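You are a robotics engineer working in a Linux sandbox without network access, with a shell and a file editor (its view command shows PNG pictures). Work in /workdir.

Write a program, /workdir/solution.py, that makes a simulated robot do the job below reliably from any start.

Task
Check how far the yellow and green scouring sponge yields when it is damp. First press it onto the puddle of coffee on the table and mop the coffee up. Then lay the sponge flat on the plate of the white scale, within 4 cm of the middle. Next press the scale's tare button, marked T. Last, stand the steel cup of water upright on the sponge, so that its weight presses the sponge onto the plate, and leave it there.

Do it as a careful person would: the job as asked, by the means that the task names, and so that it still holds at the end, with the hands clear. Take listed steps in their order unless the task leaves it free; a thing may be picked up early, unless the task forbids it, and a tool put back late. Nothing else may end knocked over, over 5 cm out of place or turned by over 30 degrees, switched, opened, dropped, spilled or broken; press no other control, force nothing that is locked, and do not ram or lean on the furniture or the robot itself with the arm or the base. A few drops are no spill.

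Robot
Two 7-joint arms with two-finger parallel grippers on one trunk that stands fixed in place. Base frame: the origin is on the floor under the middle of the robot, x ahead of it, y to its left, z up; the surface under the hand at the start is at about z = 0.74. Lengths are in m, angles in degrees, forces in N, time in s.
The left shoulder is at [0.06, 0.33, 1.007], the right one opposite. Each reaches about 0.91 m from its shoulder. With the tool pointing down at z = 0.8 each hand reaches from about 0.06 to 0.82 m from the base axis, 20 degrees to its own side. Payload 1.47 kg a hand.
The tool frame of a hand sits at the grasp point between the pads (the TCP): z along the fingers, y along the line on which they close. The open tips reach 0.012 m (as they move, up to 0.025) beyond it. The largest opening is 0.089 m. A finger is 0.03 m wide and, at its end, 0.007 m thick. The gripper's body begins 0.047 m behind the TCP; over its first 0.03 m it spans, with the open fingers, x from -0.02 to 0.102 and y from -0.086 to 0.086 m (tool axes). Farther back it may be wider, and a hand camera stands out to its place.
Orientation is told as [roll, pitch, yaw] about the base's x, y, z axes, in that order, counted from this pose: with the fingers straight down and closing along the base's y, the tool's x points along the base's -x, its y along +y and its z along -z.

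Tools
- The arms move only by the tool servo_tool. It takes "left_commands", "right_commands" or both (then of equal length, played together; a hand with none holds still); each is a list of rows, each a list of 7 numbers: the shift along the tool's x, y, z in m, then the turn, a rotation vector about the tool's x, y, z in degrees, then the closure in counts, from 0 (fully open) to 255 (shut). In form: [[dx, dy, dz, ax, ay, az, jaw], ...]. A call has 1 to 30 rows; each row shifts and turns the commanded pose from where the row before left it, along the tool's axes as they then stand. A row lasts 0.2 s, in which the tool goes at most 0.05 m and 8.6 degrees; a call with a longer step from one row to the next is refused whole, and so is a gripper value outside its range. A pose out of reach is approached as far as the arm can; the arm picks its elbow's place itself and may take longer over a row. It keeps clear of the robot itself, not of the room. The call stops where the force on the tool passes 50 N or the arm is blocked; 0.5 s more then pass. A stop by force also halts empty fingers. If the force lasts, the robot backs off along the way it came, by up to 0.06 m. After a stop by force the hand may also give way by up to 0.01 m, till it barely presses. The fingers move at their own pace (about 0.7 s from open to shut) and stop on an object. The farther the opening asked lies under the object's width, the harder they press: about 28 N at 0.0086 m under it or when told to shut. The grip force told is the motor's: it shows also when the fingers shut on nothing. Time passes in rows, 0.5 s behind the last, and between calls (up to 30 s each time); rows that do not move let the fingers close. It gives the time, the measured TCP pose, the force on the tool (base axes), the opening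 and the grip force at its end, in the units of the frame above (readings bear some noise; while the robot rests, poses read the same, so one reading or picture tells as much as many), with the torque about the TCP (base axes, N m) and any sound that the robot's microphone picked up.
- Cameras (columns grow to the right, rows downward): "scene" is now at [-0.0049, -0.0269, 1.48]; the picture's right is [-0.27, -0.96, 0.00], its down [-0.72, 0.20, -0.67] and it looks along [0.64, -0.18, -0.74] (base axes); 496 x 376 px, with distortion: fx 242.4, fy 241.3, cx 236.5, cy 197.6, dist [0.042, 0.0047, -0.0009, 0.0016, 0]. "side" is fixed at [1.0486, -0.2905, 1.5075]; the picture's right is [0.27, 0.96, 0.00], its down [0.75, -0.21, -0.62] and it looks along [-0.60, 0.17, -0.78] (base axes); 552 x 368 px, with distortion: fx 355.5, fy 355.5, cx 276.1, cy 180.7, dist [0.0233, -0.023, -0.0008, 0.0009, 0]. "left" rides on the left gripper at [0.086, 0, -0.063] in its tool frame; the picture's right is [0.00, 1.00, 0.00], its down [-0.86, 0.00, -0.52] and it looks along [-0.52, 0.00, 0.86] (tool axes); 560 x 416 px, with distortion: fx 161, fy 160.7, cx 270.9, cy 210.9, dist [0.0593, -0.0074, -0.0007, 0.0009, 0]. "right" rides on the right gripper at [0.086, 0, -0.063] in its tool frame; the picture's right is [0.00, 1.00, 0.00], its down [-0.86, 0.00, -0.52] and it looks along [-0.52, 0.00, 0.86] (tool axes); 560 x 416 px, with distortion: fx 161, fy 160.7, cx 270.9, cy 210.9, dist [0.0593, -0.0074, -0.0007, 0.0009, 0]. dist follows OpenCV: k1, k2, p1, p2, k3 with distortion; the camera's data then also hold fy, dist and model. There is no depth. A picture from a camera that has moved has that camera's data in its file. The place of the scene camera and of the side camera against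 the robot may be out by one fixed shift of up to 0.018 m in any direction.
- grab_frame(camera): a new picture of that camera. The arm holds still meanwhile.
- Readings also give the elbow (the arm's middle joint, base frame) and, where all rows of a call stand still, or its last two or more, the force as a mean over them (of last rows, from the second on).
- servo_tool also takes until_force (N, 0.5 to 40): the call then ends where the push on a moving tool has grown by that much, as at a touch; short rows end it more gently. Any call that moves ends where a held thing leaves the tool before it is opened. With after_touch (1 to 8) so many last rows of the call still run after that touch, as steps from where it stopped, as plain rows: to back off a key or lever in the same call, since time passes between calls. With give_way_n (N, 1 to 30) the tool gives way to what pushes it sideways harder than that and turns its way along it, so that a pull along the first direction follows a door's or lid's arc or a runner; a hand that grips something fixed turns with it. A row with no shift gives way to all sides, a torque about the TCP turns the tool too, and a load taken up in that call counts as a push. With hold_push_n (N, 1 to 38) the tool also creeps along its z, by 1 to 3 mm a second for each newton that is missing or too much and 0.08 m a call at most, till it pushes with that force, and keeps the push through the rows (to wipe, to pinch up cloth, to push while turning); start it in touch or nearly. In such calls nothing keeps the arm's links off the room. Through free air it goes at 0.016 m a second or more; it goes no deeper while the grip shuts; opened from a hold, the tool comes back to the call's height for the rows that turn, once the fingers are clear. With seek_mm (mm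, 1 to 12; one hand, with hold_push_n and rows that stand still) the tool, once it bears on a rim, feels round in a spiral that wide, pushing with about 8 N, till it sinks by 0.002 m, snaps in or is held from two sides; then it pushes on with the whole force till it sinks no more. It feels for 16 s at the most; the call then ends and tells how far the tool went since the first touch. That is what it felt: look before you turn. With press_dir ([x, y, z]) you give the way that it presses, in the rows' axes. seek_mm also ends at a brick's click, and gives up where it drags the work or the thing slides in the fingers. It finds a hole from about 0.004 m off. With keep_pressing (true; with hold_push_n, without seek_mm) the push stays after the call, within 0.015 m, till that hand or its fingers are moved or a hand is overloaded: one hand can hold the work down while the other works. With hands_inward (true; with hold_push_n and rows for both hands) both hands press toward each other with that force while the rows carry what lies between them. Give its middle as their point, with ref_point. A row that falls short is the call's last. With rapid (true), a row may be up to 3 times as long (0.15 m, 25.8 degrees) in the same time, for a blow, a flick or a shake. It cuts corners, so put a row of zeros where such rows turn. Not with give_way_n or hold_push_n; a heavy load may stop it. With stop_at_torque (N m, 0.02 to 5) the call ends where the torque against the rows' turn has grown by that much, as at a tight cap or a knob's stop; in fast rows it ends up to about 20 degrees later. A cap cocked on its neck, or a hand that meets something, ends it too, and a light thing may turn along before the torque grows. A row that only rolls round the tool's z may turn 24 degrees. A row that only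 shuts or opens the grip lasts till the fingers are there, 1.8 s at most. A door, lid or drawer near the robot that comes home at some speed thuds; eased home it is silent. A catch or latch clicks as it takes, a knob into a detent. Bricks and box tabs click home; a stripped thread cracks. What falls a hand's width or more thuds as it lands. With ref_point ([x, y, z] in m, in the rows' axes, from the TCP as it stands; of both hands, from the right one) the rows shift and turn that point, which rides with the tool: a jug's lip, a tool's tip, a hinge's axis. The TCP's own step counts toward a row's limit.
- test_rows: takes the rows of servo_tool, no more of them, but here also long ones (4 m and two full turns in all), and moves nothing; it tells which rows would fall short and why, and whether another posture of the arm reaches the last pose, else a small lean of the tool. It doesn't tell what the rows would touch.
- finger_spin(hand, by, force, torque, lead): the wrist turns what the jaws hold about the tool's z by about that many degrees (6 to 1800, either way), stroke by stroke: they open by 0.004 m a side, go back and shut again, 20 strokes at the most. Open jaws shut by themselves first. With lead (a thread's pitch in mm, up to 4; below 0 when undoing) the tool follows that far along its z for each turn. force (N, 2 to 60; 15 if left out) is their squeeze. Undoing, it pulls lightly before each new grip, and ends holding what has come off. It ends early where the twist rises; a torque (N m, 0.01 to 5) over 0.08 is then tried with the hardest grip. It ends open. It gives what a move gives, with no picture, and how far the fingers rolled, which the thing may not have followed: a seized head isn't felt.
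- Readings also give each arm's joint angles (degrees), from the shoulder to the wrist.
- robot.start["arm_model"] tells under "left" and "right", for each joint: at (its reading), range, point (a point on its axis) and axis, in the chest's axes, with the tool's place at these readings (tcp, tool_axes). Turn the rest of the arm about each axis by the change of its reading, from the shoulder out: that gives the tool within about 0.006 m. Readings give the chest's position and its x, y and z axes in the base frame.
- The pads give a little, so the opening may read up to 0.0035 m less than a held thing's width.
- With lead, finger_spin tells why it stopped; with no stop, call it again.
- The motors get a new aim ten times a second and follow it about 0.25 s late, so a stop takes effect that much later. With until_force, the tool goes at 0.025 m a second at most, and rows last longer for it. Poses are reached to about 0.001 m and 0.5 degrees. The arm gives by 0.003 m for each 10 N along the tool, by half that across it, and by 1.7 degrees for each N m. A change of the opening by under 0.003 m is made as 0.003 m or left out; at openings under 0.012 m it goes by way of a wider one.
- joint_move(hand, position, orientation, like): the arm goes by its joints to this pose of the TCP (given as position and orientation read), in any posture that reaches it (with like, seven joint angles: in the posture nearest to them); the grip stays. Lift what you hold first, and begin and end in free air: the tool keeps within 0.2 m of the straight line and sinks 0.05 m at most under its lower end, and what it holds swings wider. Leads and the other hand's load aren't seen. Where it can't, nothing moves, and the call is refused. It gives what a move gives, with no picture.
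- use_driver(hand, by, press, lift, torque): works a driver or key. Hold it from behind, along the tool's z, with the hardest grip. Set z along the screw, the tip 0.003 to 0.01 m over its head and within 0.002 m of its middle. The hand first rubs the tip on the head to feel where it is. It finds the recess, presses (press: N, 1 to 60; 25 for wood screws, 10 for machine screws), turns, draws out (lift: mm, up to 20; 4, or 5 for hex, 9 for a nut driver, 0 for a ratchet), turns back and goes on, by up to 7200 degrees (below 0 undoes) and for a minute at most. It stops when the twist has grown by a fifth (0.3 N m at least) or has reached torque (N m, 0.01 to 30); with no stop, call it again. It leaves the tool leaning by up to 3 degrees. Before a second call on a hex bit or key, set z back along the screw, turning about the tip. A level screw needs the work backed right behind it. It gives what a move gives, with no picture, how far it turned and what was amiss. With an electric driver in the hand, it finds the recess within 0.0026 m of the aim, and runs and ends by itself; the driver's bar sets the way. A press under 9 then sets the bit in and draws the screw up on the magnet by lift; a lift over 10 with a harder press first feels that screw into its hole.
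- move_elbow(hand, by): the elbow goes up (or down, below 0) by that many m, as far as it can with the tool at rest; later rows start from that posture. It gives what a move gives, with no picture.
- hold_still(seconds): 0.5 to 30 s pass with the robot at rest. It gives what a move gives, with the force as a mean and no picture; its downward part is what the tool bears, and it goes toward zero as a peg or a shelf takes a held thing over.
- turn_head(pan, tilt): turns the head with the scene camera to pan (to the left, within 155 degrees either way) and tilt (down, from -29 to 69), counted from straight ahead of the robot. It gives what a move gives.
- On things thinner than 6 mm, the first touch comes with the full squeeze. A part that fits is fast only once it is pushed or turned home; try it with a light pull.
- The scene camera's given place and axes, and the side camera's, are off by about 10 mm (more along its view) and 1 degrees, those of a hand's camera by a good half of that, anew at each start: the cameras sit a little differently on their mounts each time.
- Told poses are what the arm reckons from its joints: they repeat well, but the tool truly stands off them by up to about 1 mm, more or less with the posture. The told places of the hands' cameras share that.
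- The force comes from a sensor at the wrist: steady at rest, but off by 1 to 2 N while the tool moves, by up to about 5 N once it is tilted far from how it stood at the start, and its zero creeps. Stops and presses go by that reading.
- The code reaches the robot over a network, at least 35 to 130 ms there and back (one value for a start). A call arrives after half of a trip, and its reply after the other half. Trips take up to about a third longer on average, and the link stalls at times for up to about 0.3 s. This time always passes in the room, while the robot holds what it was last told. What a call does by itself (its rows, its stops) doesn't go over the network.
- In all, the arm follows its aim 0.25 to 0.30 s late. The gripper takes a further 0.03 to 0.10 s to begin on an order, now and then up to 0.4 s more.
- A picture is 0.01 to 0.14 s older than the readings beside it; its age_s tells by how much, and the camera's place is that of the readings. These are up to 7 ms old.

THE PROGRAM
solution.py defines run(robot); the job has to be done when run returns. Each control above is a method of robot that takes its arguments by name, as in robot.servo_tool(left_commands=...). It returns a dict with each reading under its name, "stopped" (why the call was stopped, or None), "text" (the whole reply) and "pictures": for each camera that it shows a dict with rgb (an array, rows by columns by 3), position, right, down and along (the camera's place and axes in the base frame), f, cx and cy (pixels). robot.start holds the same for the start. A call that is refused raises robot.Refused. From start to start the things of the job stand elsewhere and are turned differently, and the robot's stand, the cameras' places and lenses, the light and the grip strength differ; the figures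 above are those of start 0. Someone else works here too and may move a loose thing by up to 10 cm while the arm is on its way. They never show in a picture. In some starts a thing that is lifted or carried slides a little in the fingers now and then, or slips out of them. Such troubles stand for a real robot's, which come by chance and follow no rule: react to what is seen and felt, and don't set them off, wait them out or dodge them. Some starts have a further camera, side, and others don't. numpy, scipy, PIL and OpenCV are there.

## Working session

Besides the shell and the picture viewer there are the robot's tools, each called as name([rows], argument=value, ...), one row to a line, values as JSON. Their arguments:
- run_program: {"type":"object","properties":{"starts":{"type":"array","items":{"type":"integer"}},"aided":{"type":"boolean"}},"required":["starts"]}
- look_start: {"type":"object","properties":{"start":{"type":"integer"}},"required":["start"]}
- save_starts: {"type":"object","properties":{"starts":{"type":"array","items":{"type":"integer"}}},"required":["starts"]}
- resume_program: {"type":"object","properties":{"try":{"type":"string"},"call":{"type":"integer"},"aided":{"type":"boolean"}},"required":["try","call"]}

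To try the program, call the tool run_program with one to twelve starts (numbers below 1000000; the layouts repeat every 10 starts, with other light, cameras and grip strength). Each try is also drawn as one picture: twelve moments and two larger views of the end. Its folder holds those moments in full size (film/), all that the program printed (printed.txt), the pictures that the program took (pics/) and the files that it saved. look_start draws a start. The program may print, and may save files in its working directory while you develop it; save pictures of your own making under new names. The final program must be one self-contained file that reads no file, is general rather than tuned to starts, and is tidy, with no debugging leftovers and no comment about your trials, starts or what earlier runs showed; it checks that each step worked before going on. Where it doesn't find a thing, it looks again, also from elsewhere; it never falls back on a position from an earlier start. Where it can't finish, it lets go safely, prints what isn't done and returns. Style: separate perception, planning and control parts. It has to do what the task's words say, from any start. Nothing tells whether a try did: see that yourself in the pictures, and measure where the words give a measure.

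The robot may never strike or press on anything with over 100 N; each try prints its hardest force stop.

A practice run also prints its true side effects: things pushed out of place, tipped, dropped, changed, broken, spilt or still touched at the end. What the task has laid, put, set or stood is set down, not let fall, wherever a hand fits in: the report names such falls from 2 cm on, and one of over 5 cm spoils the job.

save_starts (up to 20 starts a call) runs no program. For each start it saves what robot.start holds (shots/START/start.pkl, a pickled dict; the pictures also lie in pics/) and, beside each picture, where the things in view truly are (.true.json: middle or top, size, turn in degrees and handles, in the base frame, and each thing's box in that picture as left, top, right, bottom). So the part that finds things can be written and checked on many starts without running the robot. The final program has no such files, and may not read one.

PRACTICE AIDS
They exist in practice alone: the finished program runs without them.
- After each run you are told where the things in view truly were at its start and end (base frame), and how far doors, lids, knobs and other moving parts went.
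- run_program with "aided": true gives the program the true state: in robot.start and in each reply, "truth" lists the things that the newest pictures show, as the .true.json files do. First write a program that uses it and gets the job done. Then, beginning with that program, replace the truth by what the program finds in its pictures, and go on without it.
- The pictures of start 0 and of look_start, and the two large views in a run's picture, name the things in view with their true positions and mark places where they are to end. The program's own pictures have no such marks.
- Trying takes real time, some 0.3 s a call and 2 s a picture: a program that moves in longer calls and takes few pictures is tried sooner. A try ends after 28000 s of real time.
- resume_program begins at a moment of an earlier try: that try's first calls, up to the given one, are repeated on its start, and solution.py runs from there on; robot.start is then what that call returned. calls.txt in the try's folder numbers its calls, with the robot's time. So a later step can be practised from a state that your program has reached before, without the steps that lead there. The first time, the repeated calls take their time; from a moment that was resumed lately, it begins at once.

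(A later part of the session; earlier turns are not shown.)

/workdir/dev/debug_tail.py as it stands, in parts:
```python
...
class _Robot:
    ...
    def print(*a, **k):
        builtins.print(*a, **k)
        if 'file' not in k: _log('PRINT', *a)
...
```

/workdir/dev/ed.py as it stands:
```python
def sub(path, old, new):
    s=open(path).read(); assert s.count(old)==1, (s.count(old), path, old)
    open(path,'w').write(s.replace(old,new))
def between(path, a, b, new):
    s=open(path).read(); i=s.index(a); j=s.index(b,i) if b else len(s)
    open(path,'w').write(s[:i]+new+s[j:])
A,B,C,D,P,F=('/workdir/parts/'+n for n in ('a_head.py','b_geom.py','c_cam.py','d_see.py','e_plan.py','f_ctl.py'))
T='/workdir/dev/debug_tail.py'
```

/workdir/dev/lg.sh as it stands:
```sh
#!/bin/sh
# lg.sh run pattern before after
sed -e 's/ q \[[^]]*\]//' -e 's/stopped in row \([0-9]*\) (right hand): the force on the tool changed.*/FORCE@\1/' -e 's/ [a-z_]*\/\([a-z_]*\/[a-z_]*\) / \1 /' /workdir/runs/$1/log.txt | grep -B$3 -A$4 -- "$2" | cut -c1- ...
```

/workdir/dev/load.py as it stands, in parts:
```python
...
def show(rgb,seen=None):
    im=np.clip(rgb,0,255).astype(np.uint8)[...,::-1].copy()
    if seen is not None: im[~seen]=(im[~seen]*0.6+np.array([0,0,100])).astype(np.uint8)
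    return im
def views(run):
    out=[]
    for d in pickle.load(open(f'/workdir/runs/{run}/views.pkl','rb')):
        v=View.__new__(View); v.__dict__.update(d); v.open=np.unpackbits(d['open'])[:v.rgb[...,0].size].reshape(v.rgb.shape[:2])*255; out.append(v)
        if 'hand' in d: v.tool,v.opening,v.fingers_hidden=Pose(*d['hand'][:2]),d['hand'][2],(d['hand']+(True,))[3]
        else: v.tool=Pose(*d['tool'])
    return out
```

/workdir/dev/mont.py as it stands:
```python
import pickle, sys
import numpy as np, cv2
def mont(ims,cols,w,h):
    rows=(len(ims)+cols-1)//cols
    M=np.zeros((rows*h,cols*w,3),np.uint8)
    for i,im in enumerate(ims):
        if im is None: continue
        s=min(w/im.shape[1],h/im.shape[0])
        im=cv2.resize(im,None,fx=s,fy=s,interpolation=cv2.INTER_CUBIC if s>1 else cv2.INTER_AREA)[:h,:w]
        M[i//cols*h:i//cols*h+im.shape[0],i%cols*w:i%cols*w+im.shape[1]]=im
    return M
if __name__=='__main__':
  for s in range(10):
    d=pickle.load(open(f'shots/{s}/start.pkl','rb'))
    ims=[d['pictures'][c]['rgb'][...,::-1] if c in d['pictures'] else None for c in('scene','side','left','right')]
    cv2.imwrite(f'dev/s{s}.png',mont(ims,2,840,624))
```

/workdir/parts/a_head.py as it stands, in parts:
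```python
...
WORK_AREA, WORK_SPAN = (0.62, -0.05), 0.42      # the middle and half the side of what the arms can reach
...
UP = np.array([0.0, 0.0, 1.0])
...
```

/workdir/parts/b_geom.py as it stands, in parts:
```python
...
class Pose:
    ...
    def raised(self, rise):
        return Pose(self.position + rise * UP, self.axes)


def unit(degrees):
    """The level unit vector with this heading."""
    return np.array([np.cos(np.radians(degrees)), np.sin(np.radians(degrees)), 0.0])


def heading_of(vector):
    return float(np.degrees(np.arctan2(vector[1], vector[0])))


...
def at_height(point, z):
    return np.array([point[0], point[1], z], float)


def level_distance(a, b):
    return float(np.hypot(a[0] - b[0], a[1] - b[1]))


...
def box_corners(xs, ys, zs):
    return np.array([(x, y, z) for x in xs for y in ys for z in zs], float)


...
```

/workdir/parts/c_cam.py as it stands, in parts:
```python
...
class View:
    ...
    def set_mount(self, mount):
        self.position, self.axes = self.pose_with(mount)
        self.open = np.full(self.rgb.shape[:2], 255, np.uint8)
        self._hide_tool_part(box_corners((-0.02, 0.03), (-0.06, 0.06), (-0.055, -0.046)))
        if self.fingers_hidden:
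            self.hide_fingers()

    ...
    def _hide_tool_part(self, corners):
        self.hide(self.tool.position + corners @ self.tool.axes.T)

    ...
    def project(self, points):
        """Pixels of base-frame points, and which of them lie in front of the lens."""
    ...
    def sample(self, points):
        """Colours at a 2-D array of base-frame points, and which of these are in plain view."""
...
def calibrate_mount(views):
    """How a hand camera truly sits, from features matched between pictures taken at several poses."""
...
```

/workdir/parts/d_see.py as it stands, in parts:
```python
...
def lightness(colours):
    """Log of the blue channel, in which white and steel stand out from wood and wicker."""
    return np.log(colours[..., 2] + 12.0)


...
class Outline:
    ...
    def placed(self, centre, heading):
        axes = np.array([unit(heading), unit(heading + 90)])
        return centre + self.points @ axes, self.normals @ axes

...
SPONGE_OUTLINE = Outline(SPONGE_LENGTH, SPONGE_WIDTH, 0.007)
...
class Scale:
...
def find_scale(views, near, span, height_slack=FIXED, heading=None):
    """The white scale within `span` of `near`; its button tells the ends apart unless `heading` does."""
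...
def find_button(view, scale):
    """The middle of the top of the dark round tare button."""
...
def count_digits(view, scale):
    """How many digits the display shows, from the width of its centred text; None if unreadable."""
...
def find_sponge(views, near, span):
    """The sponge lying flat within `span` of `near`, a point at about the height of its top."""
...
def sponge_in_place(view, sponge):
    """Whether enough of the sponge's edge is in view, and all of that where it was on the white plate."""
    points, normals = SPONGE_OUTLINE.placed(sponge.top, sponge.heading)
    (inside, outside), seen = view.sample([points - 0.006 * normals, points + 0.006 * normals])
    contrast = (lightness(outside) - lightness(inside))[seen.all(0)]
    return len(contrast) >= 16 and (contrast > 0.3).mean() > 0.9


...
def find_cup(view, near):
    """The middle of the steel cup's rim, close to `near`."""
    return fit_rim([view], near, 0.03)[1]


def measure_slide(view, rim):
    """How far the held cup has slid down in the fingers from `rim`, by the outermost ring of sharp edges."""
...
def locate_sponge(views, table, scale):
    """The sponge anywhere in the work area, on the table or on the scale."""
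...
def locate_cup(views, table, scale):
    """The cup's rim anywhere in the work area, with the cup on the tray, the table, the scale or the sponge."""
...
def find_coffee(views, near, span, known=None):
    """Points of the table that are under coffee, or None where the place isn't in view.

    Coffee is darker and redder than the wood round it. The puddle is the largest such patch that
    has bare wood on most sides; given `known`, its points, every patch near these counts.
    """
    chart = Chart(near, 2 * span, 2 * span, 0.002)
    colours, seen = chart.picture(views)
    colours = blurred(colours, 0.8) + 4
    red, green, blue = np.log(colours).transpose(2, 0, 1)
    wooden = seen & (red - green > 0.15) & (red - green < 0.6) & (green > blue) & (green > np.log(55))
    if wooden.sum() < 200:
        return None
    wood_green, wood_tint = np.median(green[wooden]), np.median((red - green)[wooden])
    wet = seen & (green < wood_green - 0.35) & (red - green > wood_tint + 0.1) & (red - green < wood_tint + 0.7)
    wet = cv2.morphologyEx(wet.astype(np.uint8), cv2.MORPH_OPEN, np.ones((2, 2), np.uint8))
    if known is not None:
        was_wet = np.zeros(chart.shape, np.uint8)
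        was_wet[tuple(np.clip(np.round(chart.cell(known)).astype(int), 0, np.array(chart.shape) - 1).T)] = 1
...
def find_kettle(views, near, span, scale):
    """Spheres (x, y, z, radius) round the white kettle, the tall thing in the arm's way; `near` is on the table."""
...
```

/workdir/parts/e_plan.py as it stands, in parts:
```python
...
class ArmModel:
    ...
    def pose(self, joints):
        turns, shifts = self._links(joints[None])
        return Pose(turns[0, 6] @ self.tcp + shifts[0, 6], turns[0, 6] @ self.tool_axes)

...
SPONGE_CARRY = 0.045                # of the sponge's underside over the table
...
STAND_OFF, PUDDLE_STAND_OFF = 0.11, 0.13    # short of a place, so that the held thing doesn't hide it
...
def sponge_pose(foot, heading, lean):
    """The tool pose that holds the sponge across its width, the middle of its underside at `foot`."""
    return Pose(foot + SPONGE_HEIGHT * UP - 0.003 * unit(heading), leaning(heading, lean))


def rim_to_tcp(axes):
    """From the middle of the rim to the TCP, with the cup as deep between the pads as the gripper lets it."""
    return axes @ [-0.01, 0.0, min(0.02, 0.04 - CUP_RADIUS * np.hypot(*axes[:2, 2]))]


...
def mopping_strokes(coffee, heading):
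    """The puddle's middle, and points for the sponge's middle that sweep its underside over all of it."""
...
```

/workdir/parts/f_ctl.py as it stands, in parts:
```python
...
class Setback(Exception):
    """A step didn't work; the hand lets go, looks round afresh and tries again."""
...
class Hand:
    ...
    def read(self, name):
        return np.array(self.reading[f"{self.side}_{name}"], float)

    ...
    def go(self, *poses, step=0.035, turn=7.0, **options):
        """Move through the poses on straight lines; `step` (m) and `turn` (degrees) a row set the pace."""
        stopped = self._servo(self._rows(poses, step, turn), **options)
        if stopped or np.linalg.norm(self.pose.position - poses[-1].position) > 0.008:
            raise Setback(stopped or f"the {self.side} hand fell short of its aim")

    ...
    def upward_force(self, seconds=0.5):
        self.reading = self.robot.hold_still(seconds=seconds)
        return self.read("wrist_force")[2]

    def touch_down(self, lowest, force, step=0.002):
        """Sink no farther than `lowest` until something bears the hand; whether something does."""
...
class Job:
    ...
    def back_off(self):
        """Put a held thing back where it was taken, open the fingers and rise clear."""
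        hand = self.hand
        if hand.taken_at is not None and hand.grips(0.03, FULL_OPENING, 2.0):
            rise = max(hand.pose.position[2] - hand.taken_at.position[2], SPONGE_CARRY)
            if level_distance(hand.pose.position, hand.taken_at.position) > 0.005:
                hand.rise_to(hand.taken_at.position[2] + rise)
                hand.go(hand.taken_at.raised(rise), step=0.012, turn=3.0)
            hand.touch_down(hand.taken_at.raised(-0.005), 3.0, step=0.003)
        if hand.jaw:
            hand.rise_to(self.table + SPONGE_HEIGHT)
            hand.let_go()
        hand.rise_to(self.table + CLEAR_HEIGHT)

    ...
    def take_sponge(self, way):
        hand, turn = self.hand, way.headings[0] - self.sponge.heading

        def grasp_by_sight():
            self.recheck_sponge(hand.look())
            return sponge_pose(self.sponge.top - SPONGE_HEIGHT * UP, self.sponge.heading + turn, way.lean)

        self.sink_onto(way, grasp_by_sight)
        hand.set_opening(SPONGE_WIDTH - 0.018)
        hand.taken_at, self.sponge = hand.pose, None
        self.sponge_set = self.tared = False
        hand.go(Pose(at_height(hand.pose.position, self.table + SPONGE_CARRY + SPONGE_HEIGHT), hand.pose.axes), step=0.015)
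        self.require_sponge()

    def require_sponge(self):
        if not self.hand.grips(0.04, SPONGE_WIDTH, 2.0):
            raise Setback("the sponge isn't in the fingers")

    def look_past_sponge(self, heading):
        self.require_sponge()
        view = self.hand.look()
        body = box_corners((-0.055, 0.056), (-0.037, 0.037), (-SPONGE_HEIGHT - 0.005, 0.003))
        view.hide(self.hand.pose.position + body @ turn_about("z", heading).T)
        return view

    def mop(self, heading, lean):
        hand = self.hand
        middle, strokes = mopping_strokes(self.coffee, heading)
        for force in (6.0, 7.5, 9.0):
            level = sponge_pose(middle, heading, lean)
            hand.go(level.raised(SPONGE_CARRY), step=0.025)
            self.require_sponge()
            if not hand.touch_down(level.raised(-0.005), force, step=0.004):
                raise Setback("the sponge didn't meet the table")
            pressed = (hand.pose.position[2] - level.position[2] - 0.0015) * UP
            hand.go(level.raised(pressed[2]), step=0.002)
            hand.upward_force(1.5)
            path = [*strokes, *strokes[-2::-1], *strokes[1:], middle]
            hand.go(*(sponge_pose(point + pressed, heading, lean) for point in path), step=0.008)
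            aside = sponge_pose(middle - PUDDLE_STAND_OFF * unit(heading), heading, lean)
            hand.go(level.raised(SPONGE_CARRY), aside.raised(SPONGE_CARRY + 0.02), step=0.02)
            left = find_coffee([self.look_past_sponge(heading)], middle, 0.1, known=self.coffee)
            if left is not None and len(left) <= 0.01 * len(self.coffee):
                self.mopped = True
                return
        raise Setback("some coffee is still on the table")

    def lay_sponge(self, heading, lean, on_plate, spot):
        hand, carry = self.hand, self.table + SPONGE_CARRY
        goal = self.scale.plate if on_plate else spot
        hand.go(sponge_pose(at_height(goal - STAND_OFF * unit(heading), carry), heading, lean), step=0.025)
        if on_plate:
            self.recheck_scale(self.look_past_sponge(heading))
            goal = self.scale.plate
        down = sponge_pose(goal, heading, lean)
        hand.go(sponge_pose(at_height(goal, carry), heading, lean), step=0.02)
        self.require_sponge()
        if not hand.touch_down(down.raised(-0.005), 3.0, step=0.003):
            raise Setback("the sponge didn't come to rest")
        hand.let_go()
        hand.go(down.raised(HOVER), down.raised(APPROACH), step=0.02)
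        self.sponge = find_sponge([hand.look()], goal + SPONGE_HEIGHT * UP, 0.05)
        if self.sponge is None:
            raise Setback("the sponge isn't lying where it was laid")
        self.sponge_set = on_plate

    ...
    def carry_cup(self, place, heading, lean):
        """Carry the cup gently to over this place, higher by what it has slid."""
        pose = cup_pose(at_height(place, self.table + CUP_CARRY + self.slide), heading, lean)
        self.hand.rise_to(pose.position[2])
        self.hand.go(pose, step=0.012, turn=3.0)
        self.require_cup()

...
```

run_program(starts=[0,1,2,3,4,7], aided=true)

```text
start 0: the program ran to its end; ended at 221 s after 140 calls; force stops 0; side effects: hall cup tipped; hall cup was dropped, not set down; picture: runs/013_start0/film.png
truly, at the start (base frame, m): sponge middle [0.443, -0.099, 0.756]; packing scale pan top [0.798, -0.09, 0.758], turned -90.0 degrees; packing scale tare button middle [0.694, -0.145, 0.759], slid to -0.0 (shut 0.0, open 0.002); steel cup middle [0.8, -0.3, 0.787], turned -90.0 degrees; white kettle lid middle [0.603, -0.37, 0.963], turned to -0.0 degrees (shut 0.0, open 82.0); white kettle middle [0.577, -0.36, 0.862], turned 160.0 degrees; white kettle switch middle [0.588, -0.261, 0.786], turned to 0.0 degrees (shut 0.0, open 14.0); kettle base middle [0.607, -0.371, 0.759], turned 160.0 degrees; wicker tray middle [0.67, -0.365, 0.767], turned -90.0 degrees; kettle base cord middle [0.698, -0.498, 0.824]; kettle base plug middle [0.75, -0.538, 0.93], turned -180.0 degrees
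truly, at the end (base frame, m): sponge middle [0.797, -0.09, 0.774]; packing scale pan top [0.798, -0.09, 0.758], turned -90.0 degrees; packing scale tare button middle [0.694, -0.145, 0.759], slid to -0.0 (shut 0.0, open 0.002); steel cup middle [0.769, -0.265, 0.78], turned 160.0 degrees; white kettle lid middle [0.603, -0.37, 0.963], turned to -0.0 degrees (shut 0.0, open 82.0); white kettle middle [0.577, -0.36, 0.862], turned 160.0 degrees; white kettle switch middle [0.587, -0.261, 0.786], turned to 0.0 degrees (shut 0.0, open 14.0); kettle base middle [0.607, -0.371, 0.759], turned 160.0 degrees; kettle base plug middle [0.75, -0.538, 0.93], turned -180.0 degrees
truly, parts that move: packing scale tare button slides from 0 (shut) to 2 (open) mm: -0 at the start, -0 to 1.4 on the way, -0 at the end; white kettle lid turns from 0 (shut) to 82 (open) degrees: -0 at the start, -0 to -0 on the way, -0 at the end; white kettle switch turns from 0 (shut) to 14 (open) degrees: 0 at the start, 0 to 0 on the way, 0 at the end
Setback: the right hand fell short of its aim
Setback: the right hand fell short of its aim
Stopping: can't find the upright cup
Not done: standing the cup on the sponge.

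start 1: the program ran to its end; ended at 224 s after 141 calls; force stops 0; side effects: hall cup tipped; spilled 17 ml or g; something was spilt; picture: runs/013_start1/film.png
truly, at the start (base frame, m): sponge middle [0.6, -0.117, 0.756]; packing scale pan top [0.798, -0.09, 0.758], turned -90.0 degrees; packing scale tare button middle [0.694, -0.145, 0.759], slid to -0.0 (shut 0.0, open 0.002); steel cup middle [0.8, -0.3, 0.787], turned -90.0 degrees; white kettle lid middle [0.603, -0.371, 0.963], turned to -0.0 degrees (shut 0.0, open 82.0); white kettle switch middle [0.588, -0.262, 0.786], turned to 0.0 degrees (shut 0.0, open 14.0); white kettle middle [0.577, -0.361, 0.862], turned 160.0 degrees; kettle base middle [0.607, -0.371, 0.759], turned 160.0 degrees; wicker tray middle [0.67, -0.365, 0.767], turned -90.0 degrees
truly, at the end (base frame, m): sponge middle [0.799, -0.09, 0.774]; packing scale pan top [0.798, -0.09, 0.758], turned -90.0 degrees; packing scale tare button middle [0.694, -0.145, 0.759], slid to -0.0 (shut 0.0, open 0.002); steel cup middle [0.791, -0.166, 0.799], turned -47.0 degrees; white kettle lid middle [0.603, -0.371, 0.963], turned to -0.0 degrees (shut 0.0, open 82.0); white kettle middle [0.577, -0.361, 0.862], turned 160.0 degrees; white kettle switch middle [0.588, -0.262, 0.786], turned to 0.0 degrees (shut 0.0, open 14.0); kettle base middle [0.607, -0.371, 0.759], turned 160.0 degrees; kettle base plug middle [0.75, -0.538, 0.93], turned 180.0 degrees
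truly, parts that move: packing scale tare button slides from 0 (shut) to 2 (open) mm: -0 at the start, -0 to 1.4 on the way, -0 at the end; white kettle lid turns from 0 (shut) to 82 (open) degrees: -0 at the start, -0 to -0 on the way, -0 at the end; white kettle switch turns from 0 (shut) to 14 (open) degrees: 0 at the start, 0 to 0 on the way, 0 at the end
Setback: the right hand fell short of its aim
Setback: the right hand fell short of its aim
Stopping: can't find the upright cup
Not done: standing the cup on the sponge.

start 2: the program ran to its end; ended at 220 s after 134 calls; force stops 0; side effects: none; picture: runs/013_start2/film.png
truly, at the start (base frame, m): sponge middle [0.429, -0.076, 0.756]; packing scale pan top [0.798, -0.09, 0.758], turned -90.0 degrees; packing scale tare button middle [0.694, -0.145, 0.759], slid to -0.0 (shut 0.0, open 0.002); steel cup middle [0.8, -0.3, 0.787], turned -90.0 degrees; white kettle lid middle [0.603, -0.371, 0.963], turned to -0.0 degrees (shut 0.0, open 82.0); white kettle middle [0.577, -0.361, 0.862], turned 160.0 degrees; white kettle switch middle [0.588, -0.262, 0.786], turned to 0.0 degrees (shut 0.0, open 14.0); kettle base middle [0.607, -0.371, 0.759], turned 160.0 degrees; wicker tray middle [0.67, -0.365, 0.767], turned -90.0 degrees; kettle base cord middle [0.698, -0.499, 0.824]; kettle base plug middle [0.75, -0.538, 0.93], turned 180.0 degrees; polishing pad middle [0.79, 0.08, 0.757], turned -90.0 degrees; packing scale middle [0.78, -0.09, 0.749], turned -90.0 degrees
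truly, at the end (base frame, m): sponge middle [0.799, -0.093, 0.774]; packing scale pan top [0.798, -0.09, 0.758], turned -90.0 degrees; packing scale tare button middle [0.694, -0.145, 0.759], slid to -0.0 (shut 0.0, open 0.002); steel cup middle [0.796, -0.094, 0.829], turned -72.0 degrees; white kettle lid middle [0.603, -0.371, 0.963], turned to -0.0 degrees (shut 0.0, open 82.0); white kettle switch middle [0.588, -0.262, 0.786], turned to 0.0 degrees (shut 0.0, open 14.0); white kettle middle [0.577, -0.361, 0.862], turned 160.0 degrees
truly, parts that move: packing scale tare button slides from 0 (shut) to 2 (open) mm: -0 at the start, -0 to 1.7 on the way, -0 at the end; white kettle lid turns from 0 (shut) to 82 (open) degrees: -0 at the start, -0 to -0 on the way, -0 at the end; white kettle switch turns from 0 (shut) to 14 (open) degrees: 0 at the start, 0 to 0 on the way, 0 at the end
Setback: the right hand fell short of its aim
Setback: the right hand fell short of its aim
All done.

start 3: the program ran to its end; ended at 250 s after 146 calls; force stops 0; side effects: none; picture: runs/013_start3/film.png
truly, at the start (base frame, m): sponge middle [0.437, 0.005, 0.756]; packing scale pan top [0.798, -0.09, 0.758], turned -90.0 degrees; packing scale tare button middle [0.694, -0.145, 0.759], slid to -0.0 (shut 0.0, open 0.002); steel cup middle [0.8, -0.3, 0.787], turned -90.0 degrees; white kettle lid middle [0.603, -0.37, 0.963], turned to -0.0 degrees (shut 0.0, open 82.0); white kettle middle [0.577, -0.36, 0.862], turned 160.0 degrees; white kettle switch middle [0.588, -0.261, 0.786], turned to 0.0 degrees (shut 0.0, open 14.0); kettle base middle [0.607, -0.371, 0.759], turned 160.0 degrees; wicker tray middle [0.67, -0.365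, 0.767], turned -90.0 degrees; polishing pad middle [0.79, 0.08, 0.757], turned -90.0 degrees
truly, at the end (base frame, m): sponge middle [0.799, -0.091, 0.774]; packing scale pan top [0.798, -0.09, 0.758], turned -90.0 degrees; packing scale tare button middle [0.694, -0.145, 0.759], slid to -0.0 (shut 0.0, open 0.002); steel cup middle [0.796, -0.088, 0.829], turned -70.0 degrees; white kettle lid middle [0.603, -0.37, 0.963], turned to -0.0 degrees (shut 0.0, open 82.0); white kettle switch middle [0.588, -0.261, 0.786], turned to 0.0 degrees (shut 0.0, open 14.0); white kettle middle [0.577, -0.36, 0.862], turned 160.0 degrees
truly, parts that move: packing scale tare button slides from 0 (shut) to 2 (open) mm: -0 at the start, -0 to 1.5 on the way, -0 at the end; white kettle lid turns from 0 (shut) to 82 (open) degrees: -0 at the start, -0 to -0 on the way, -0 at the end; white kettle switch turns from 0 (shut) to 14 (open) degrees: 0 at the start, 0 to 0 on the way, 0 at the end
Setback: the sponge isn't where it was
Setback: the cup isn't where it was
Setback: the right hand fell short of its aim
All done.

start 4: the program ran to its end; ended at 254 s after 147 calls; force stops 0; side effects: hall cup tipped; spilled 89 ml or g; something was spilt; picture: runs/013_start4/film.png
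truly, at the start (base frame, m): sponge middle [0.577, -0.147, 0.756]; packing scale pan top [0.798, -0.09, 0.758], turned -90.0 degrees; packing scale tare button middle [0.694, -0.145, 0.759], slid to -0.0 (shut 0.0, open 0.002); steel cup middle [0.8, -0.3, 0.787], turned -90.0 degrees; white kettle lid middle [0.603, -0.37, 0.963], turned to -0.0 degrees (shut 0.0, open 82.0); white kettle middle [0.577, -0.36, 0.862], turned 160.0 degrees; white kettle switch middle [0.588, -0.261, 0.786], turned to 0.0 degrees (shut 0.0, open 14.0); kettle base middle [0.607, -0.371, 0.759], turned 160.0 degrees; wicker tray middle [0.67, -0.365, 0.767], turned -90.0 degrees; kettle base cord middle [0.698, -0.498, 0.824]; kettle base plug middle [0.75, -0.538, 0.93], turned -180.0 degrees; polishing pad middle [0.79, 0.08, 0.757], turned -90.0 degrees
truly, at the end (base frame, m): sponge middle [0.801, -0.074, 0.774]; packing scale pan top [0.798, -0.09, 0.758], turned -90.0 degrees; packing scale tare button middle [0.694, -0.145, 0.759], slid to -0.0 (shut 0.0, open 0.002); steel cup middle [0.796, -0.147, 0.79], turned -12.0 degrees; white kettle lid middle [0.603, -0.371, 0.963], turned to -0.0 degrees (shut 0.0, open 82.0); white kettle middle [0.577, -0.361, 0.862], turned 160.0 degrees; white kettle switch middle [0.588, -0.262, 0.786], turned to 0.0 degrees (shut 0.0, open 14.0); kettle base middle [0.607, -0.371, 0.759], turned 160.0 degrees; kettle base plug middle [0.75, -0.538, 0.93], turned -180.0 degrees
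truly, parts that move: packing scale tare button slides from 0 (shut) to 2 (open) mm: -0 at the start, -0 to 1.5 on the way, -0 at the end; white kettle lid turns from 0 (shut) to 82 (open) degrees: -0 at the start, -0 to -0 on the way, -0 at the end; white kettle switch turns from 0 (shut) to 14 (open) degrees: 0 at the start, 0 to 0 on the way, 0 at the end
Setback: the scale isn't where it was
Setback: the right hand fell short of its aim
Stopping: can't find the upright cup
Not done: standing the cup on the sponge.

start 7: the program ran to its end; ended at 191 s after 112 calls; force stops 0; side effects: none; picture: runs/013_start7/film.png
truly, at the start (base frame, m): sponge middle [0.748, 0.098, 0.756]; packing scale pan top [0.848, -0.09, 0.758], turned -90.0 degrees; packing scale tare button middle [0.744, -0.145, 0.759], slid to -0.0 (shut 0.0, open 0.002); steel cup middle [0.85, -0.3, 0.787], turned -90.0 degrees; white kettle lid middle [0.653, -0.371, 0.963], turned to -0.0 degrees (shut 0.0, open 82.0); white kettle middle [0.627, -0.361, 0.862], turned 160.0 degrees; white kettle switch middle [0.638, -0.262, 0.786], turned to 0.0 degrees (shut 0.0, open 14.0); kettle base middle [0.657, -0.371, 0.759], turned 160.0 degrees
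truly, at the end (base frame, m): sponge middle [0.849, -0.09, 0.774]; packing scale pan top [0.848, -0.09, 0.758], turned -90.0 degrees; packing scale tare button middle [0.744, -0.145, 0.759], slid to -0.0 (shut 0.0, open 0.002); steel cup middle [0.858, -0.09, 0.829], turned -64.0 degrees; white kettle lid middle [0.653, -0.371, 0.963], turned to -0.0 degrees (shut 0.0, open 82.0); white kettle switch middle [0.638, -0.262, 0.786], turned to 0.0 degrees (shut 0.0, open 14.0)
truly, parts that move: packing scale tare button slides from 0 (shut) to 2 (open) mm: -0 at the start, -0 to 1.4 on the way, -0 at the end; white kettle lid turns from 0 (shut) to 82 (open) degrees: -0 at the start, -0 to -0 on the way, -0 at the end; white kettle switch turns from 0 (shut) to 14 (open) degrees: 0 at the start, 0 to 0 on the way, 0 at the end
All done.
```

```bash
cd /workdir/dev && for s in 0 1 2 4; do grep -A1 "FAULT drop.*carry_cup" ../runs/013_start$s/log.txt | cut -c1-130; grep "look_round/look" ../runs/013_start$s/log.txt | cut -d' ' -f3 | tr '\n' ' '; echo; done; python3 - <<'E'
from load import *
ims=[]
for s,c in ((0,(0.769,-0.265)),(1,(0.791,-0.166)),(4,(0.796,-0.147))):
    V=views(f'013_start{s}'); n=len(V)
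    for v in (V[n-20],V[n-18],V[n-16],V[n-14]):
        p,_=v.project(np.array([*c,0.79])); x,y=np.clip(p.astype(int),70,(490,346)); ims.append(cv2.resize(show(np.clip(v.rgb*1.3,0,255))[y-70:y+70,x-70:x+70],(330,330),interpolation=cv2.INTER_CUBIC))
cv2.imwrite('v.png',mont(ims,4,330,330))
E
```

```text
FAULT drop stand_cup/carry_cup/go 6 18
91 servo stand_cup/carry_cup/go r t 152.1 p [0.7936, -0.2305, 0.8807] o [0.2, 35.3, 136.1] F [0.5, -0.6, 0.3] w 0.0889 g 0.1 q [34
0 1 2 3 4 8 9 10 11 12 26 27 28 29 30 31 32 33 34 35 36 37 38 39 40 41 42 43 44 45 
FAULT drop stand_cup/carry_cup/go 9 19
92 servo stand_cup/carry_cup/go r t 156.4 p [0.7939, -0.2009, 0.8807] o [0.0, 35.4, 142.5] F [0.5, -0.4, 0.8] w 0.0889 g 0.3 q [35
0 1 2 3 4 9 10 11 12 13 26 27 28 29 30 31 32 33 34 35 36 37 38 39 40 41 42 43 44 45 
FAULT drop stand_cup/carry_cup/go 11 18
95 servo stand_cup/carry_cup/go r t 164.3 p [0.7896, -0.1717, 0.8811] o [0.4, 35.0, 155.2] F [-0.4, -0.5, 0.3] w 0.0887 g 0.1 q [2
0 1 2 3 4 10 11 12 13 14 28 29 30 31 32 
FAULT drop stand_cup/carry_cup/go 15 18
98 servo stand_cup/carry_cup/go r t 182.8 p [0.7935, -0.1295, 0.8826] o [-0.2, 35.1, 159.2] F [0.1, 0.1, -0.2] w 0.0885 g 0.1 q [3
0 1 2 3 4 10 11 12 13 14 27 28 29 30 31 32 33 34 35 36 37 38 39 40 41 42 43 44 45 46 
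```

View /workdir/dev/v.png

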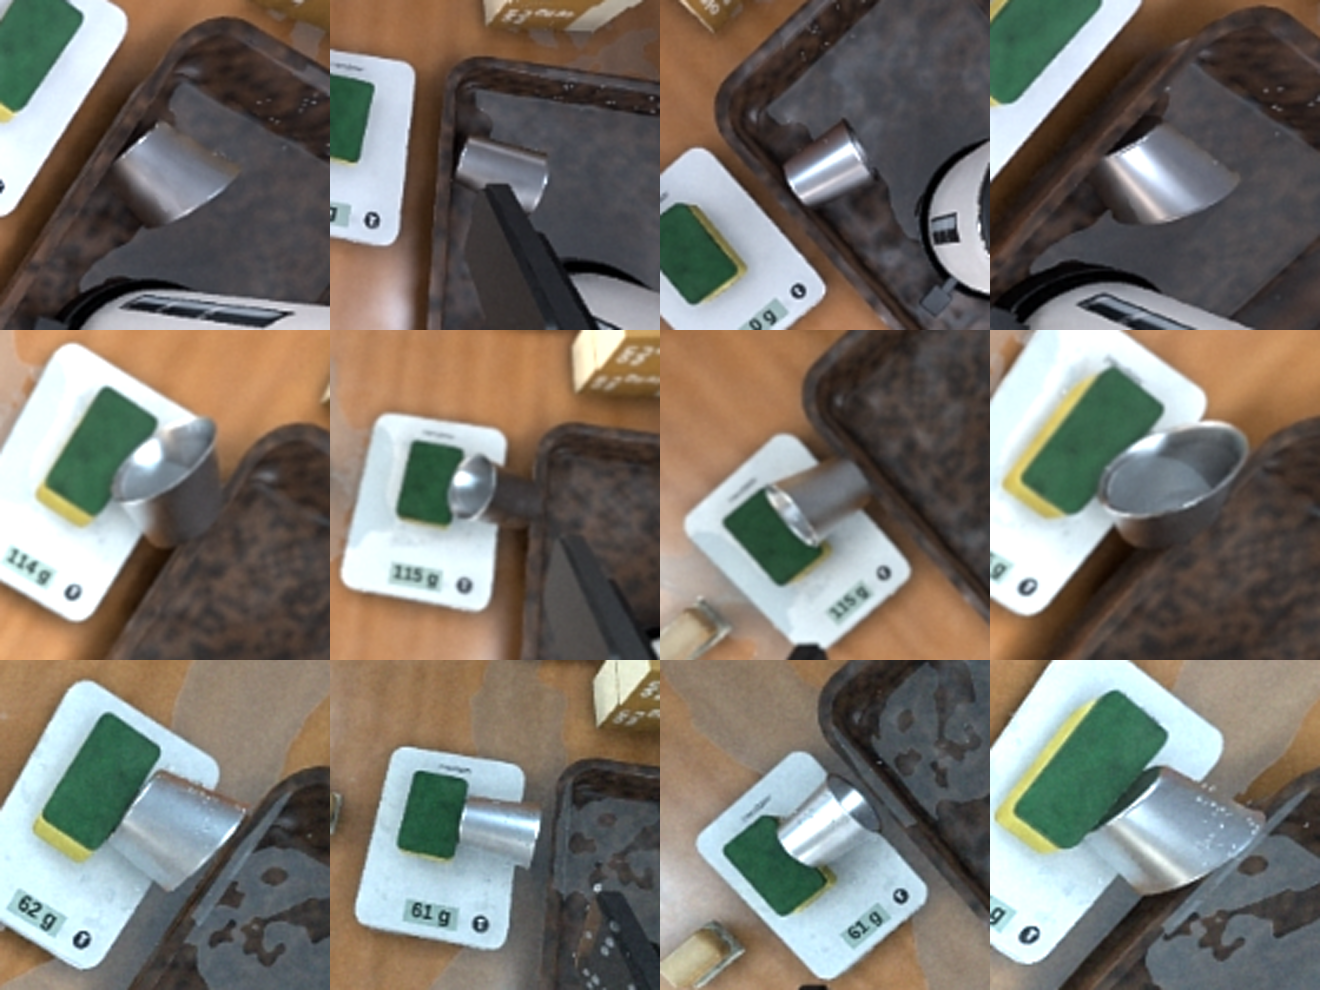

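```bash
cd /workdir && grep -E "way|calibrate|find_sponge|find_cup|find_scale|slide|in_place|find_button| look .*(take_cup|past_cup|confirm)|set_cup_down/touch|take_cup/set" runs/013_start7/log.txt | sed -e 's/ q \[[^]]*\]//' | cut -c1-170; dev/lg.sh 013_start4 "in_place" 4 8 170
```

```text
     calibrate_mount -> [-0.003, -0.0028, -0.0084, -0.0002, -0.0044, -0.0024]
     find_scale -> [0.8294, -0.0902, 0.7581] 0.0
     find_sponge -> None
     find_sponge -> [0.7468, 0.0959, 0.772] 0.3
     way None
     way (35, [0, -28, -12], [37.0, 36.0, -20.0, 94.0, -6.0, 19.0, 30.0])
     calibrate_mount -> [-0.0046, -0.0028, 0.0053, -0.0007, -0.0025, -0.0008]
     calibrate_mount -> [-0.0045, -0.0028, 0.0053, -0.0006, -0.0026, -0.0008]
     find_sponge -> [0.7469, 0.0977, 0.772] 0.9
     find_sponge -> [0.7493, 0.0981, 0.772] -0.4
     find_sponge -> [0.746, 0.0964, 0.772] 0.5
     find_sponge -> [0.6276, 0.0309, 0.772] -13.5
     way (35, [-14, None, -3], [41.0, 30.0, -3.0, 96.0, -43.0, 40.0, 82.0])
     calibrate_mount -> [-0.0028, -0.0028, -0.0084, -0.0002, -0.0045, -0.0023]
     find_sponge -> [0.6276, 0.0317, 0.772] -13.4
     find_sponge -> [0.6275, 0.0313, 0.772] -13.5
     find_sponge -> [0.6228, 0.0304, 0.772] -12.3
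     find_scale -> [0.8279, -0.0902, 0.758] 0.1
     find_sponge -> [0.851, -0.0885, 0.79] -3.5
     way (35, [15], [32.0, 30.0, -18.0, 100.0, 24.0, 17.0, -16.0])
     calibrate_mount -> [-0.0032, -0.0037, -0.0085, -0.0018, -0.0041, -0.0021]
     find_scale -> [0.8299, -0.0907, 0.758] -0.1
     find_button -> [0.7444, -0.1451, 0.761]
     way (43, [-45, -13], [17.0, 55.0, -16.0, 55.0, -29.0, 49.0, 71.0])
     calibrate_mount -> [-0.0033, -0.0042, -0.0084, -0.0019, -0.004, -0.0018]
     find_cup -> [0.8499, -0.2986, 0.826]
     find_cup -> [0.8499, -0.2995, 0.826]
     find_cup -> [0.8505, -0.3003, 0.826]
95 servo stand_cup/take_cup/set_opening r t 164.0 p [0.8514, -0.3024, 0.8082] o [0.3, 42.9, 135.0] F [-0.5, -1.8, 1.6] w 0.0749 g 0.2 
96 servo stand_cup/take_cup/set_opening r t 165.1 p [0.8514, -0.3023, 0.8085] o [0.3, 42.9, 135.0] F [-0.5, -1.8, 2.3] w 0.0728 g 28.1 
98 look 26 take_cup/look_past_cup/look sponge=[0.849, -0.09, 0.774] steel cup=[0.851, -0.301, 0.863]
     measure_slide -> 0.000
100 look 27 stand_cup/look_past_cup/look sponge=[0.849, -0.09, 0.774] steel cup=[0.836, -0.084, 0.864]
     measure_slide -> 0.000
     sponge_in_place -> True
102 hold_ set_cup_down/touch_down/upward_force r t 175.1 p [0.8545, -0.0891, 0.8848] o [0.1, 43.1, 167.0] F [-0.8, -1.6, 0.8] w 0.0715 g 27.7 
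103 servo stand_cup/set_cup_down/touch_down r t 180.2 p [0.8547, -0.0887, 0.8495] o [0.1, 43.1, 167.0] F [-0.6, -1.7, 3.1] w 0.0715 g 27.9 stopped in row 22 (right hand):
104 hold_ set_cup_down/touch_down/upward_force r t 181.3 p [0.8547, -0.0886, 0.8495] o [0.1, 43.1, 167.0] F [-0.7, -1.8, 3.0] w 0.0715 g 27.7 
109 look 28 work/confirm_cup/look sponge=[0.849, -0.09, 0.774] steel cup=[0.858, -0.09, 0.829]
     find_cup -> [0.8572, -0.09, 0.868]
110 look 29 confirm_cup/shows_zero/look sponge=[0.849, -0.09, 0.774] steel cup=[0.858, -0.09, 0.829]
```

```bash
cd /workdir/dev && python3 - <<'E'
from ed import *
between(F,'    def mop(self','    def lay_sponge(','''    def mop(self, heading, lean):
        """Press the sponge onto the coffee and sweep it about; again and harder wherever some is left."""
        hand, left = self.hand, None
        puddle, _ = mopping_strokes(self.coffee, heading)
        aside = sponge_pose(puddle - PUDDLE_STAND_OFF * unit(heading), heading, lean).raised(SPONGE_CARRY + 0.02)
        for force in (6.0, 7.5, 9.0):
            middle, strokes = mopping_strokes(self.coffee if left is None else left, heading)
            level = sponge_pose(middle, heading, lean)
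            hand.go(level.raised(SPONGE_CARRY), step=0.025)
            self.lower_sponge(level, force)
            pressed = (hand.pose.position[2] - level.position[2] - 0.0015) * UP
            hand.go(level.raised(pressed[2]), step=0.002)
            hand.upward_force(1.5)
            path = [*strokes, *strokes[-2::-1], *strokes[1:], middle]
            hand.go(*(sponge_pose(point + pressed, heading, lean) for point in path), step=0.008)
            hand.go(level.raised(SPONGE_CARRY), aside, step=0.02)
            left = find_coffee([self.look_past_sponge(heading)], puddle, 0.1, known=self.coffee)
            if left is not None and len(left) <= 0.01 * len(self.coffee):
                self.mopped = True
                return
        raise Setback("some coffee is still on the table")

    def lower_sponge(self, pose, force):
        self.require_sponge()
        if not self.hand.touch_down(pose.raised(-0.005), force, step=0.0035):
            raise Setback("the sponge didn't come to rest")
        self.require_sponge()

''')
sub(F,'''        self.require_sponge()
        if not hand.touch_down(down.raised(-0.005), 3.0, step=0.003):
            raise Setback("the sponge didn't come to rest")
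''','''        self.lower_sponge(down, 3.0)
''')
sub(F,'self.hand.go(pose, step=0.012, turn=3.0)','self.hand.go(pose, step=0.022, turn=5.0)')
sub(F,'hand.go(hand.taken_at.raised(rise), step=0.012, turn=3.0)','hand.go(hand.taken_at.raised(rise), step=0.022, turn=5.0)')
sub(F,'"""Carry the cup gently to over this place, higher by what it has slid."""','"""Carry the cup level to over this place, higher by what it has slid."""')
E
cat > t18.py <<'E'
from load import *
rng=np.random.default_rng(int(sys.argv[1]))
def degrade(V):
    gain=rng.choice([0.62,0.8,1.15,1.3])*(1+rng.uniform(-0.1,0.1,3)); sig=rng.choice([0.3,0.8,1.1]); noise=rng.choice([2,4,6])
    for v in V: v.rgb=np.clip(cv2.GaussianBlur(v.rgb.astype(np.float32),(0,0),sig)*gain+rng.normal(0,noise,v.rgb.shape),0,255).astype(np.uint8)
    return f'g{gain.round(2)} s{sig} n{noise}'
L=[(0.443, -0.099), (0.6, -0.117), (0.429, -0.076), (0.437, 0.005), (0.577, -0.147), (0.538, -0.182), (0.557, -0.128), (0.748, 0.098), (0.443, -0.077), (0.429, 0.018)]
for p in sorted(glob.glob(f'../runs/{sys.argv[2]}_*')):
    run=p.split('/')[-1]; V=views(run); s=int(run.split('start')[1])%10; off=np.array([0.05*(s in(6,7)),-0.05*(s==5),0]); opens=[v.open.copy() for v in V]
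    log=open(p+'/log.txt').read().split('\n'); idx=lambda pat:[int(l.split()[2]) for l in log if ' look ' in l and pat in l]
    tag=degrade(V) if sys.argv[1]!='0' else ''; bad=[]
    def chk(name,r,t,tol):
        if r is None or level_distance(r,t)>tol: bad.append(f'{name}:{None if r is None else round(level_distance(r,t)*1000)}')
    S=V[:5]; m=calibrate_mount(S)
    if m is None: bad.append('mount')
    else: [v.set_mount(m) for v in S]
    T=Scale(np.array([0.78,-0.09,0.758])+off,0.0); W=at_height(WORK_AREA,0.74)
    sc=find_scale(S,W+0.018*UP,0.32,0.02); chk('scale',sc and sc.plate,T.plate,0.007)
    sp=locate_sponge(S,0.74,T); chk('sponge',sp and sp.top,L[s],0.008)
    chk('cup',locate_cup(S,0.74,T),np.array([0.8,-0.3,0])+off,0.008)
    r=locate_cup(S,0.74,T); r is not None and abs(r[2]-0.826)>0.002 and bad.append('cupz')
    c=find_coffee(S,W,WORK_SPAN); chk('coffee',None if c is None else c.mean(0),np.array([0.574,0.032,0])+off,0.008)
    K=find_kettle(S,W,WORK_SPAN,T); chk('kettle',K[0] if len(K) else None,np.array([0.607,-0.371,0])+off,0.015)
    h=round(heading_of(K[-3,:3]-K[0,:3])) if len(K) else None
    for i in idx('take_sponge') + idx('sink_onto/grasp_by_sight')[:3]:
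        r=find_sponge([V[i]],at_height(L[s],0.772),0.04); chk(f'sp{i}',r and r.top,L[s],0.007)
    if c is not None:
        r=find_coffee([V[idx('mop/look_past')[-1]]],c.mean(0),0.1,known=c)
        if r is None or len(r)>5: bad.append(f'left:{None if r is None else len(r)}')
    for i in idx('lay_sponge/look_past')+idx('work/tare/look')[:1]:
        r=find_scale([V[i]],T.top,0.11,heading=0.0); chk(f'sc{i}',r and r.plate,T.plate,0.007)
    r=find_sponge([V[idx('move_sponge/lay_sponge/look')[-1]]],T.plate+0.032*UP,0.05); chk('laid',r and r.top,T.plate,0.012)
    if r is not None and not sponge_in_place(V[idx('stand_cup/look_past_cup')[0]],r): bad.append('peek')
    chk('button',find_button(V[idx('work/tare/look')[1]],T),T.button,0.004)
    d=count_digits(V[idx('tare/shows_zero')[0]],T); d!=1 and bad.append(f'zero:{d}')
    d=count_digits(V[idx('work/tare/look')[1]],T); d!=2 and bad.append(f'17g:{d}')
    for i in idx('sink_onto/grasp_by_sight')[3:6]: chk(f'cup{i}',find_cup(V[i],np.array([0.8,-0.3,0.826])+off),np.array([0.8,-0.3,0])+off,0.005)
    for i in idx('look_past_cup')[:2]:
        v=V[i]; v.open[:]=255; v._hide_tool_part(box_corners((-0.02, 0.03), (-0.06, 0.06), (-0.055, -0.046))); x=measure_slide(v,v.tool.position-rim_to_tcp(v.tool.axes)); x>0.005 and bad.append(f'slide:{x:.3f}')
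    chk('stood',find_cup(V[idx('work/confirm_cup/look')[0]],T.plate+0.11*UP),T.plate,0.013)
    print(run,tag,'handle',h,bad,flush=True)
E
(python3 t18.py 0 012 > /tmp/a0; python3 t18.py 2 012 > /tmp/a2) & (python3 t18.py 1 012 > /tmp/a1; python3 t18.py 3 012 > /tmp/a3); wait; cat /tmp/a0 /tmp/a1 /tmp/a2 /tmp/a3
```

```text
012_start20  handle 160 []
012_start21  handle 160 []
012_start22  handle 160 []
012_start23  handle 160 []
012_start24  handle 160 []
012_start25  handle 160 ['17g:None']
012_start26  handle 160 []
012_start27  handle 160 ['peek']
012_start28  handle 160 []
012_start29  handle 160 []
012_start20 g[0.87 0.74 0.87] s0.8 n2 handle 160 []
012_start21 g[0.76 0.85 0.74] s0.8 n4 handle 160 []
012_start22 g[1.05 1.04 1.24] s1.1 n2 handle 160 []
012_start23 g[1.24 1.21 1.04] s1.1 n2 handle 156 []
012_start24 g[1.08 1.23 1.26] s0.3 n6 handle 160 []
012_start25 g[1.1  1.17 1.12] s1.1 n4 handle 164 ['17g:None']
012_start26 g[1.12 1.2  1.08] s0.8 n4 handle 164 ['peek']
012_start27 g[1.37 1.25 1.39] s1.1 n6 handle 160 ['peek']
012_start28 g[0.81 0.75 0.84] s0.8 n2 handle 160 []
012_start29 g[0.64 0.59 0.58] s0.3 n6 handle 160 []
012_start20 g[1.25 1.38 1.19] s0.3 n4 handle 160 []
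012_start21 g[1.25 1.12 1.1 ] s0.3 n6 handle 160 []
012_start22 g[1.24 1.14 1.05] s0.8 n6 handle 160 ['peek']
012_start23 g[1.39 1.23 1.42] s1.1 n4 handle 156 []
012_start24 g[1.12 1.21 1.18] s1.1 n4 handle 160 []
012_start25 g[1.38 1.18 1.29] s0.8 n6 handle 164 ['17g:None']
012_start26 g[0.64 0.6  0.6 ] s1.1 n4 handle 160 []
012_start27 g[0.62 0.65 0.61] s1.1 n6 handle 160 ['peek']
012_start28 g[0.76 0.75 0.87] s0.3 n4 handle 156 []
012_start29 g[1.05 1.26 1.21] s1.1 n2 handle 160 ['coffee:None', 'peek']
012_start20 g[1.23 1.38 1.32] s0.3 n2 handle 160 []
012_start21 g[0.58 0.61 0.6 ] s0.8 n6 handle 156 []
012_start22 g[0.56 0.65 0.66] s0.8 n4 handle 160 []
012_start23 g[1.23 1.22 1.21] s0.8 n4 handle 156 []
012_start24 g[1.2  1.33 1.25] s0.8 n6 handle 160 []
012_start25 g[1.05 1.05 1.22] s1.1 n4 handle 164 ['17g:None']
012_start26 g[1.04 1.08 1.23] s1.1 n6 handle 164 []
012_start27 g[0.79 0.75 0.76] s0.3 n4 handle 150 ['peek']
012_start28 g[1.26 1.17 1.14] s0.8 n2 handle 160 []
012_start29 g[1.16 1.1  1.13] s0.3 n4 handle 160 []
```

```bash
cd /workdir/dev && python3 - <<'E'
from ed import *
sub(D,"wooden = seen & (red - green > 0.15) & (red - green < 0.6) & (green > blue) & (green > np.log(55))","wooden = seen & (red > green) & (red - green < 0.65) & (red - blue > 0.35) & (green > np.log(45))")
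E
cat > t19.py <<'E'
from load import *
ims=[]
for p in sorted(glob.glob('../runs/012_*')):
    run=p.split('/')[-1]; V=views(run); s=int(run.split('start')[1])%10; off=np.array([0.05*(s in(6,7)),-0.05*(s==5),0])
    log=open(p+'/log.txt').read().split('\n'); idx=lambda pat:[int(l.split()[2]) for l in log if ' look ' in l and pat in l]
    sp=find_sponge([V[idx('move_sponge/lay_sponge/look')[-1]]],np.array([0.798,-0.09,0.79])+off,0.05); view=V[idx('stand_cup/look_past_cup')[0]]
    points, normals = SPONGE_OUTLINE.placed(sp.top, sp.heading)
    (inside, outside), seen = view.sample([points - 0.006 * normals, points + 0.006 * normals])
    c = (lightness(outside) - lightness(inside))[seen.all(0)]; print(run,len(c),(c>0.3).mean().round(2),np.sort(c)[:4].round(2))
    if s in (0,2,6,7,9,3):
        im=show(view.rgb,view.open>0); im=cv2.resize(im[130:330,150:400],None,fx=2,fy=2)
        for q in np.vstack([points - 0.006 * normals, points + 0.006 * normals]): cv2.circle(im,tuple(np.round((view.project(q)[0]-(150,130))*2).astype(int)),1,(0,255,255),-1)
        ims.append(im)
cv2.imwrite('v.png',mont(ims,3,450,360))
E
python3 t19.py; (python3 t18.py 2 012 > /tmp/a2) & (python3 t18.py 4 012 > /tmp/a1); wait; cat /tmp/a1 /tmp/a2 | grep -v "\[\]"
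```

```text
012_start20 25 1.0 [1.   1.01 1.01 1.03]
012_start21 26 1.0 [0.99 1.   1.01 1.01]
012_start22 26 1.0 [0.33 0.33 0.38 0.56]
012_start23 34 1.0 [0.97 0.99 1.   1.02]
012_start24 25 1.0 [0.63 0.71 0.79 0.94]
012_start25 25 1.0 [0.97 0.99 0.99 1.03]
012_start26 33 0.91 [0.17 0.21 0.24 0.3 ]
012_start27 7 1.0 [1.06 1.1  1.12 1.14]
012_start28 27 1.0 [0.96 0.98 0.98 1.  ]
012_start29 28 1.0 [0.32 0.36 0.4  0.46]
012_start20 g[1.15 1.26 1.05] s1.1 n4 handle 160 ['laid:None']
012_start22 g[1.06 1.19 1.21] s0.8 n2 handle 160 ['peek']
012_start25 g[1.34 1.2  1.32] s0.3 n6 handle 160 ['17g:None']
012_start27 g[1.29 1.3  1.19] s0.3 n2 handle 160 ['peek']
012_start29 g[1.11 1.23 1.17] s1.1 n4 handle 160 ['peek']
012_start22 g[1.24 1.14 1.05] s0.8 n6 handle 160 ['peek']
012_start25 g[1.38 1.18 1.29] s0.8 n6 handle 164 ['17g:None']
012_start27 g[0.62 0.65 0.61] s1.1 n6 handle 160 ['peek']
012_start29 g[1.05 1.26 1.21] s1.1 n2 handle 160 ['peek']
```

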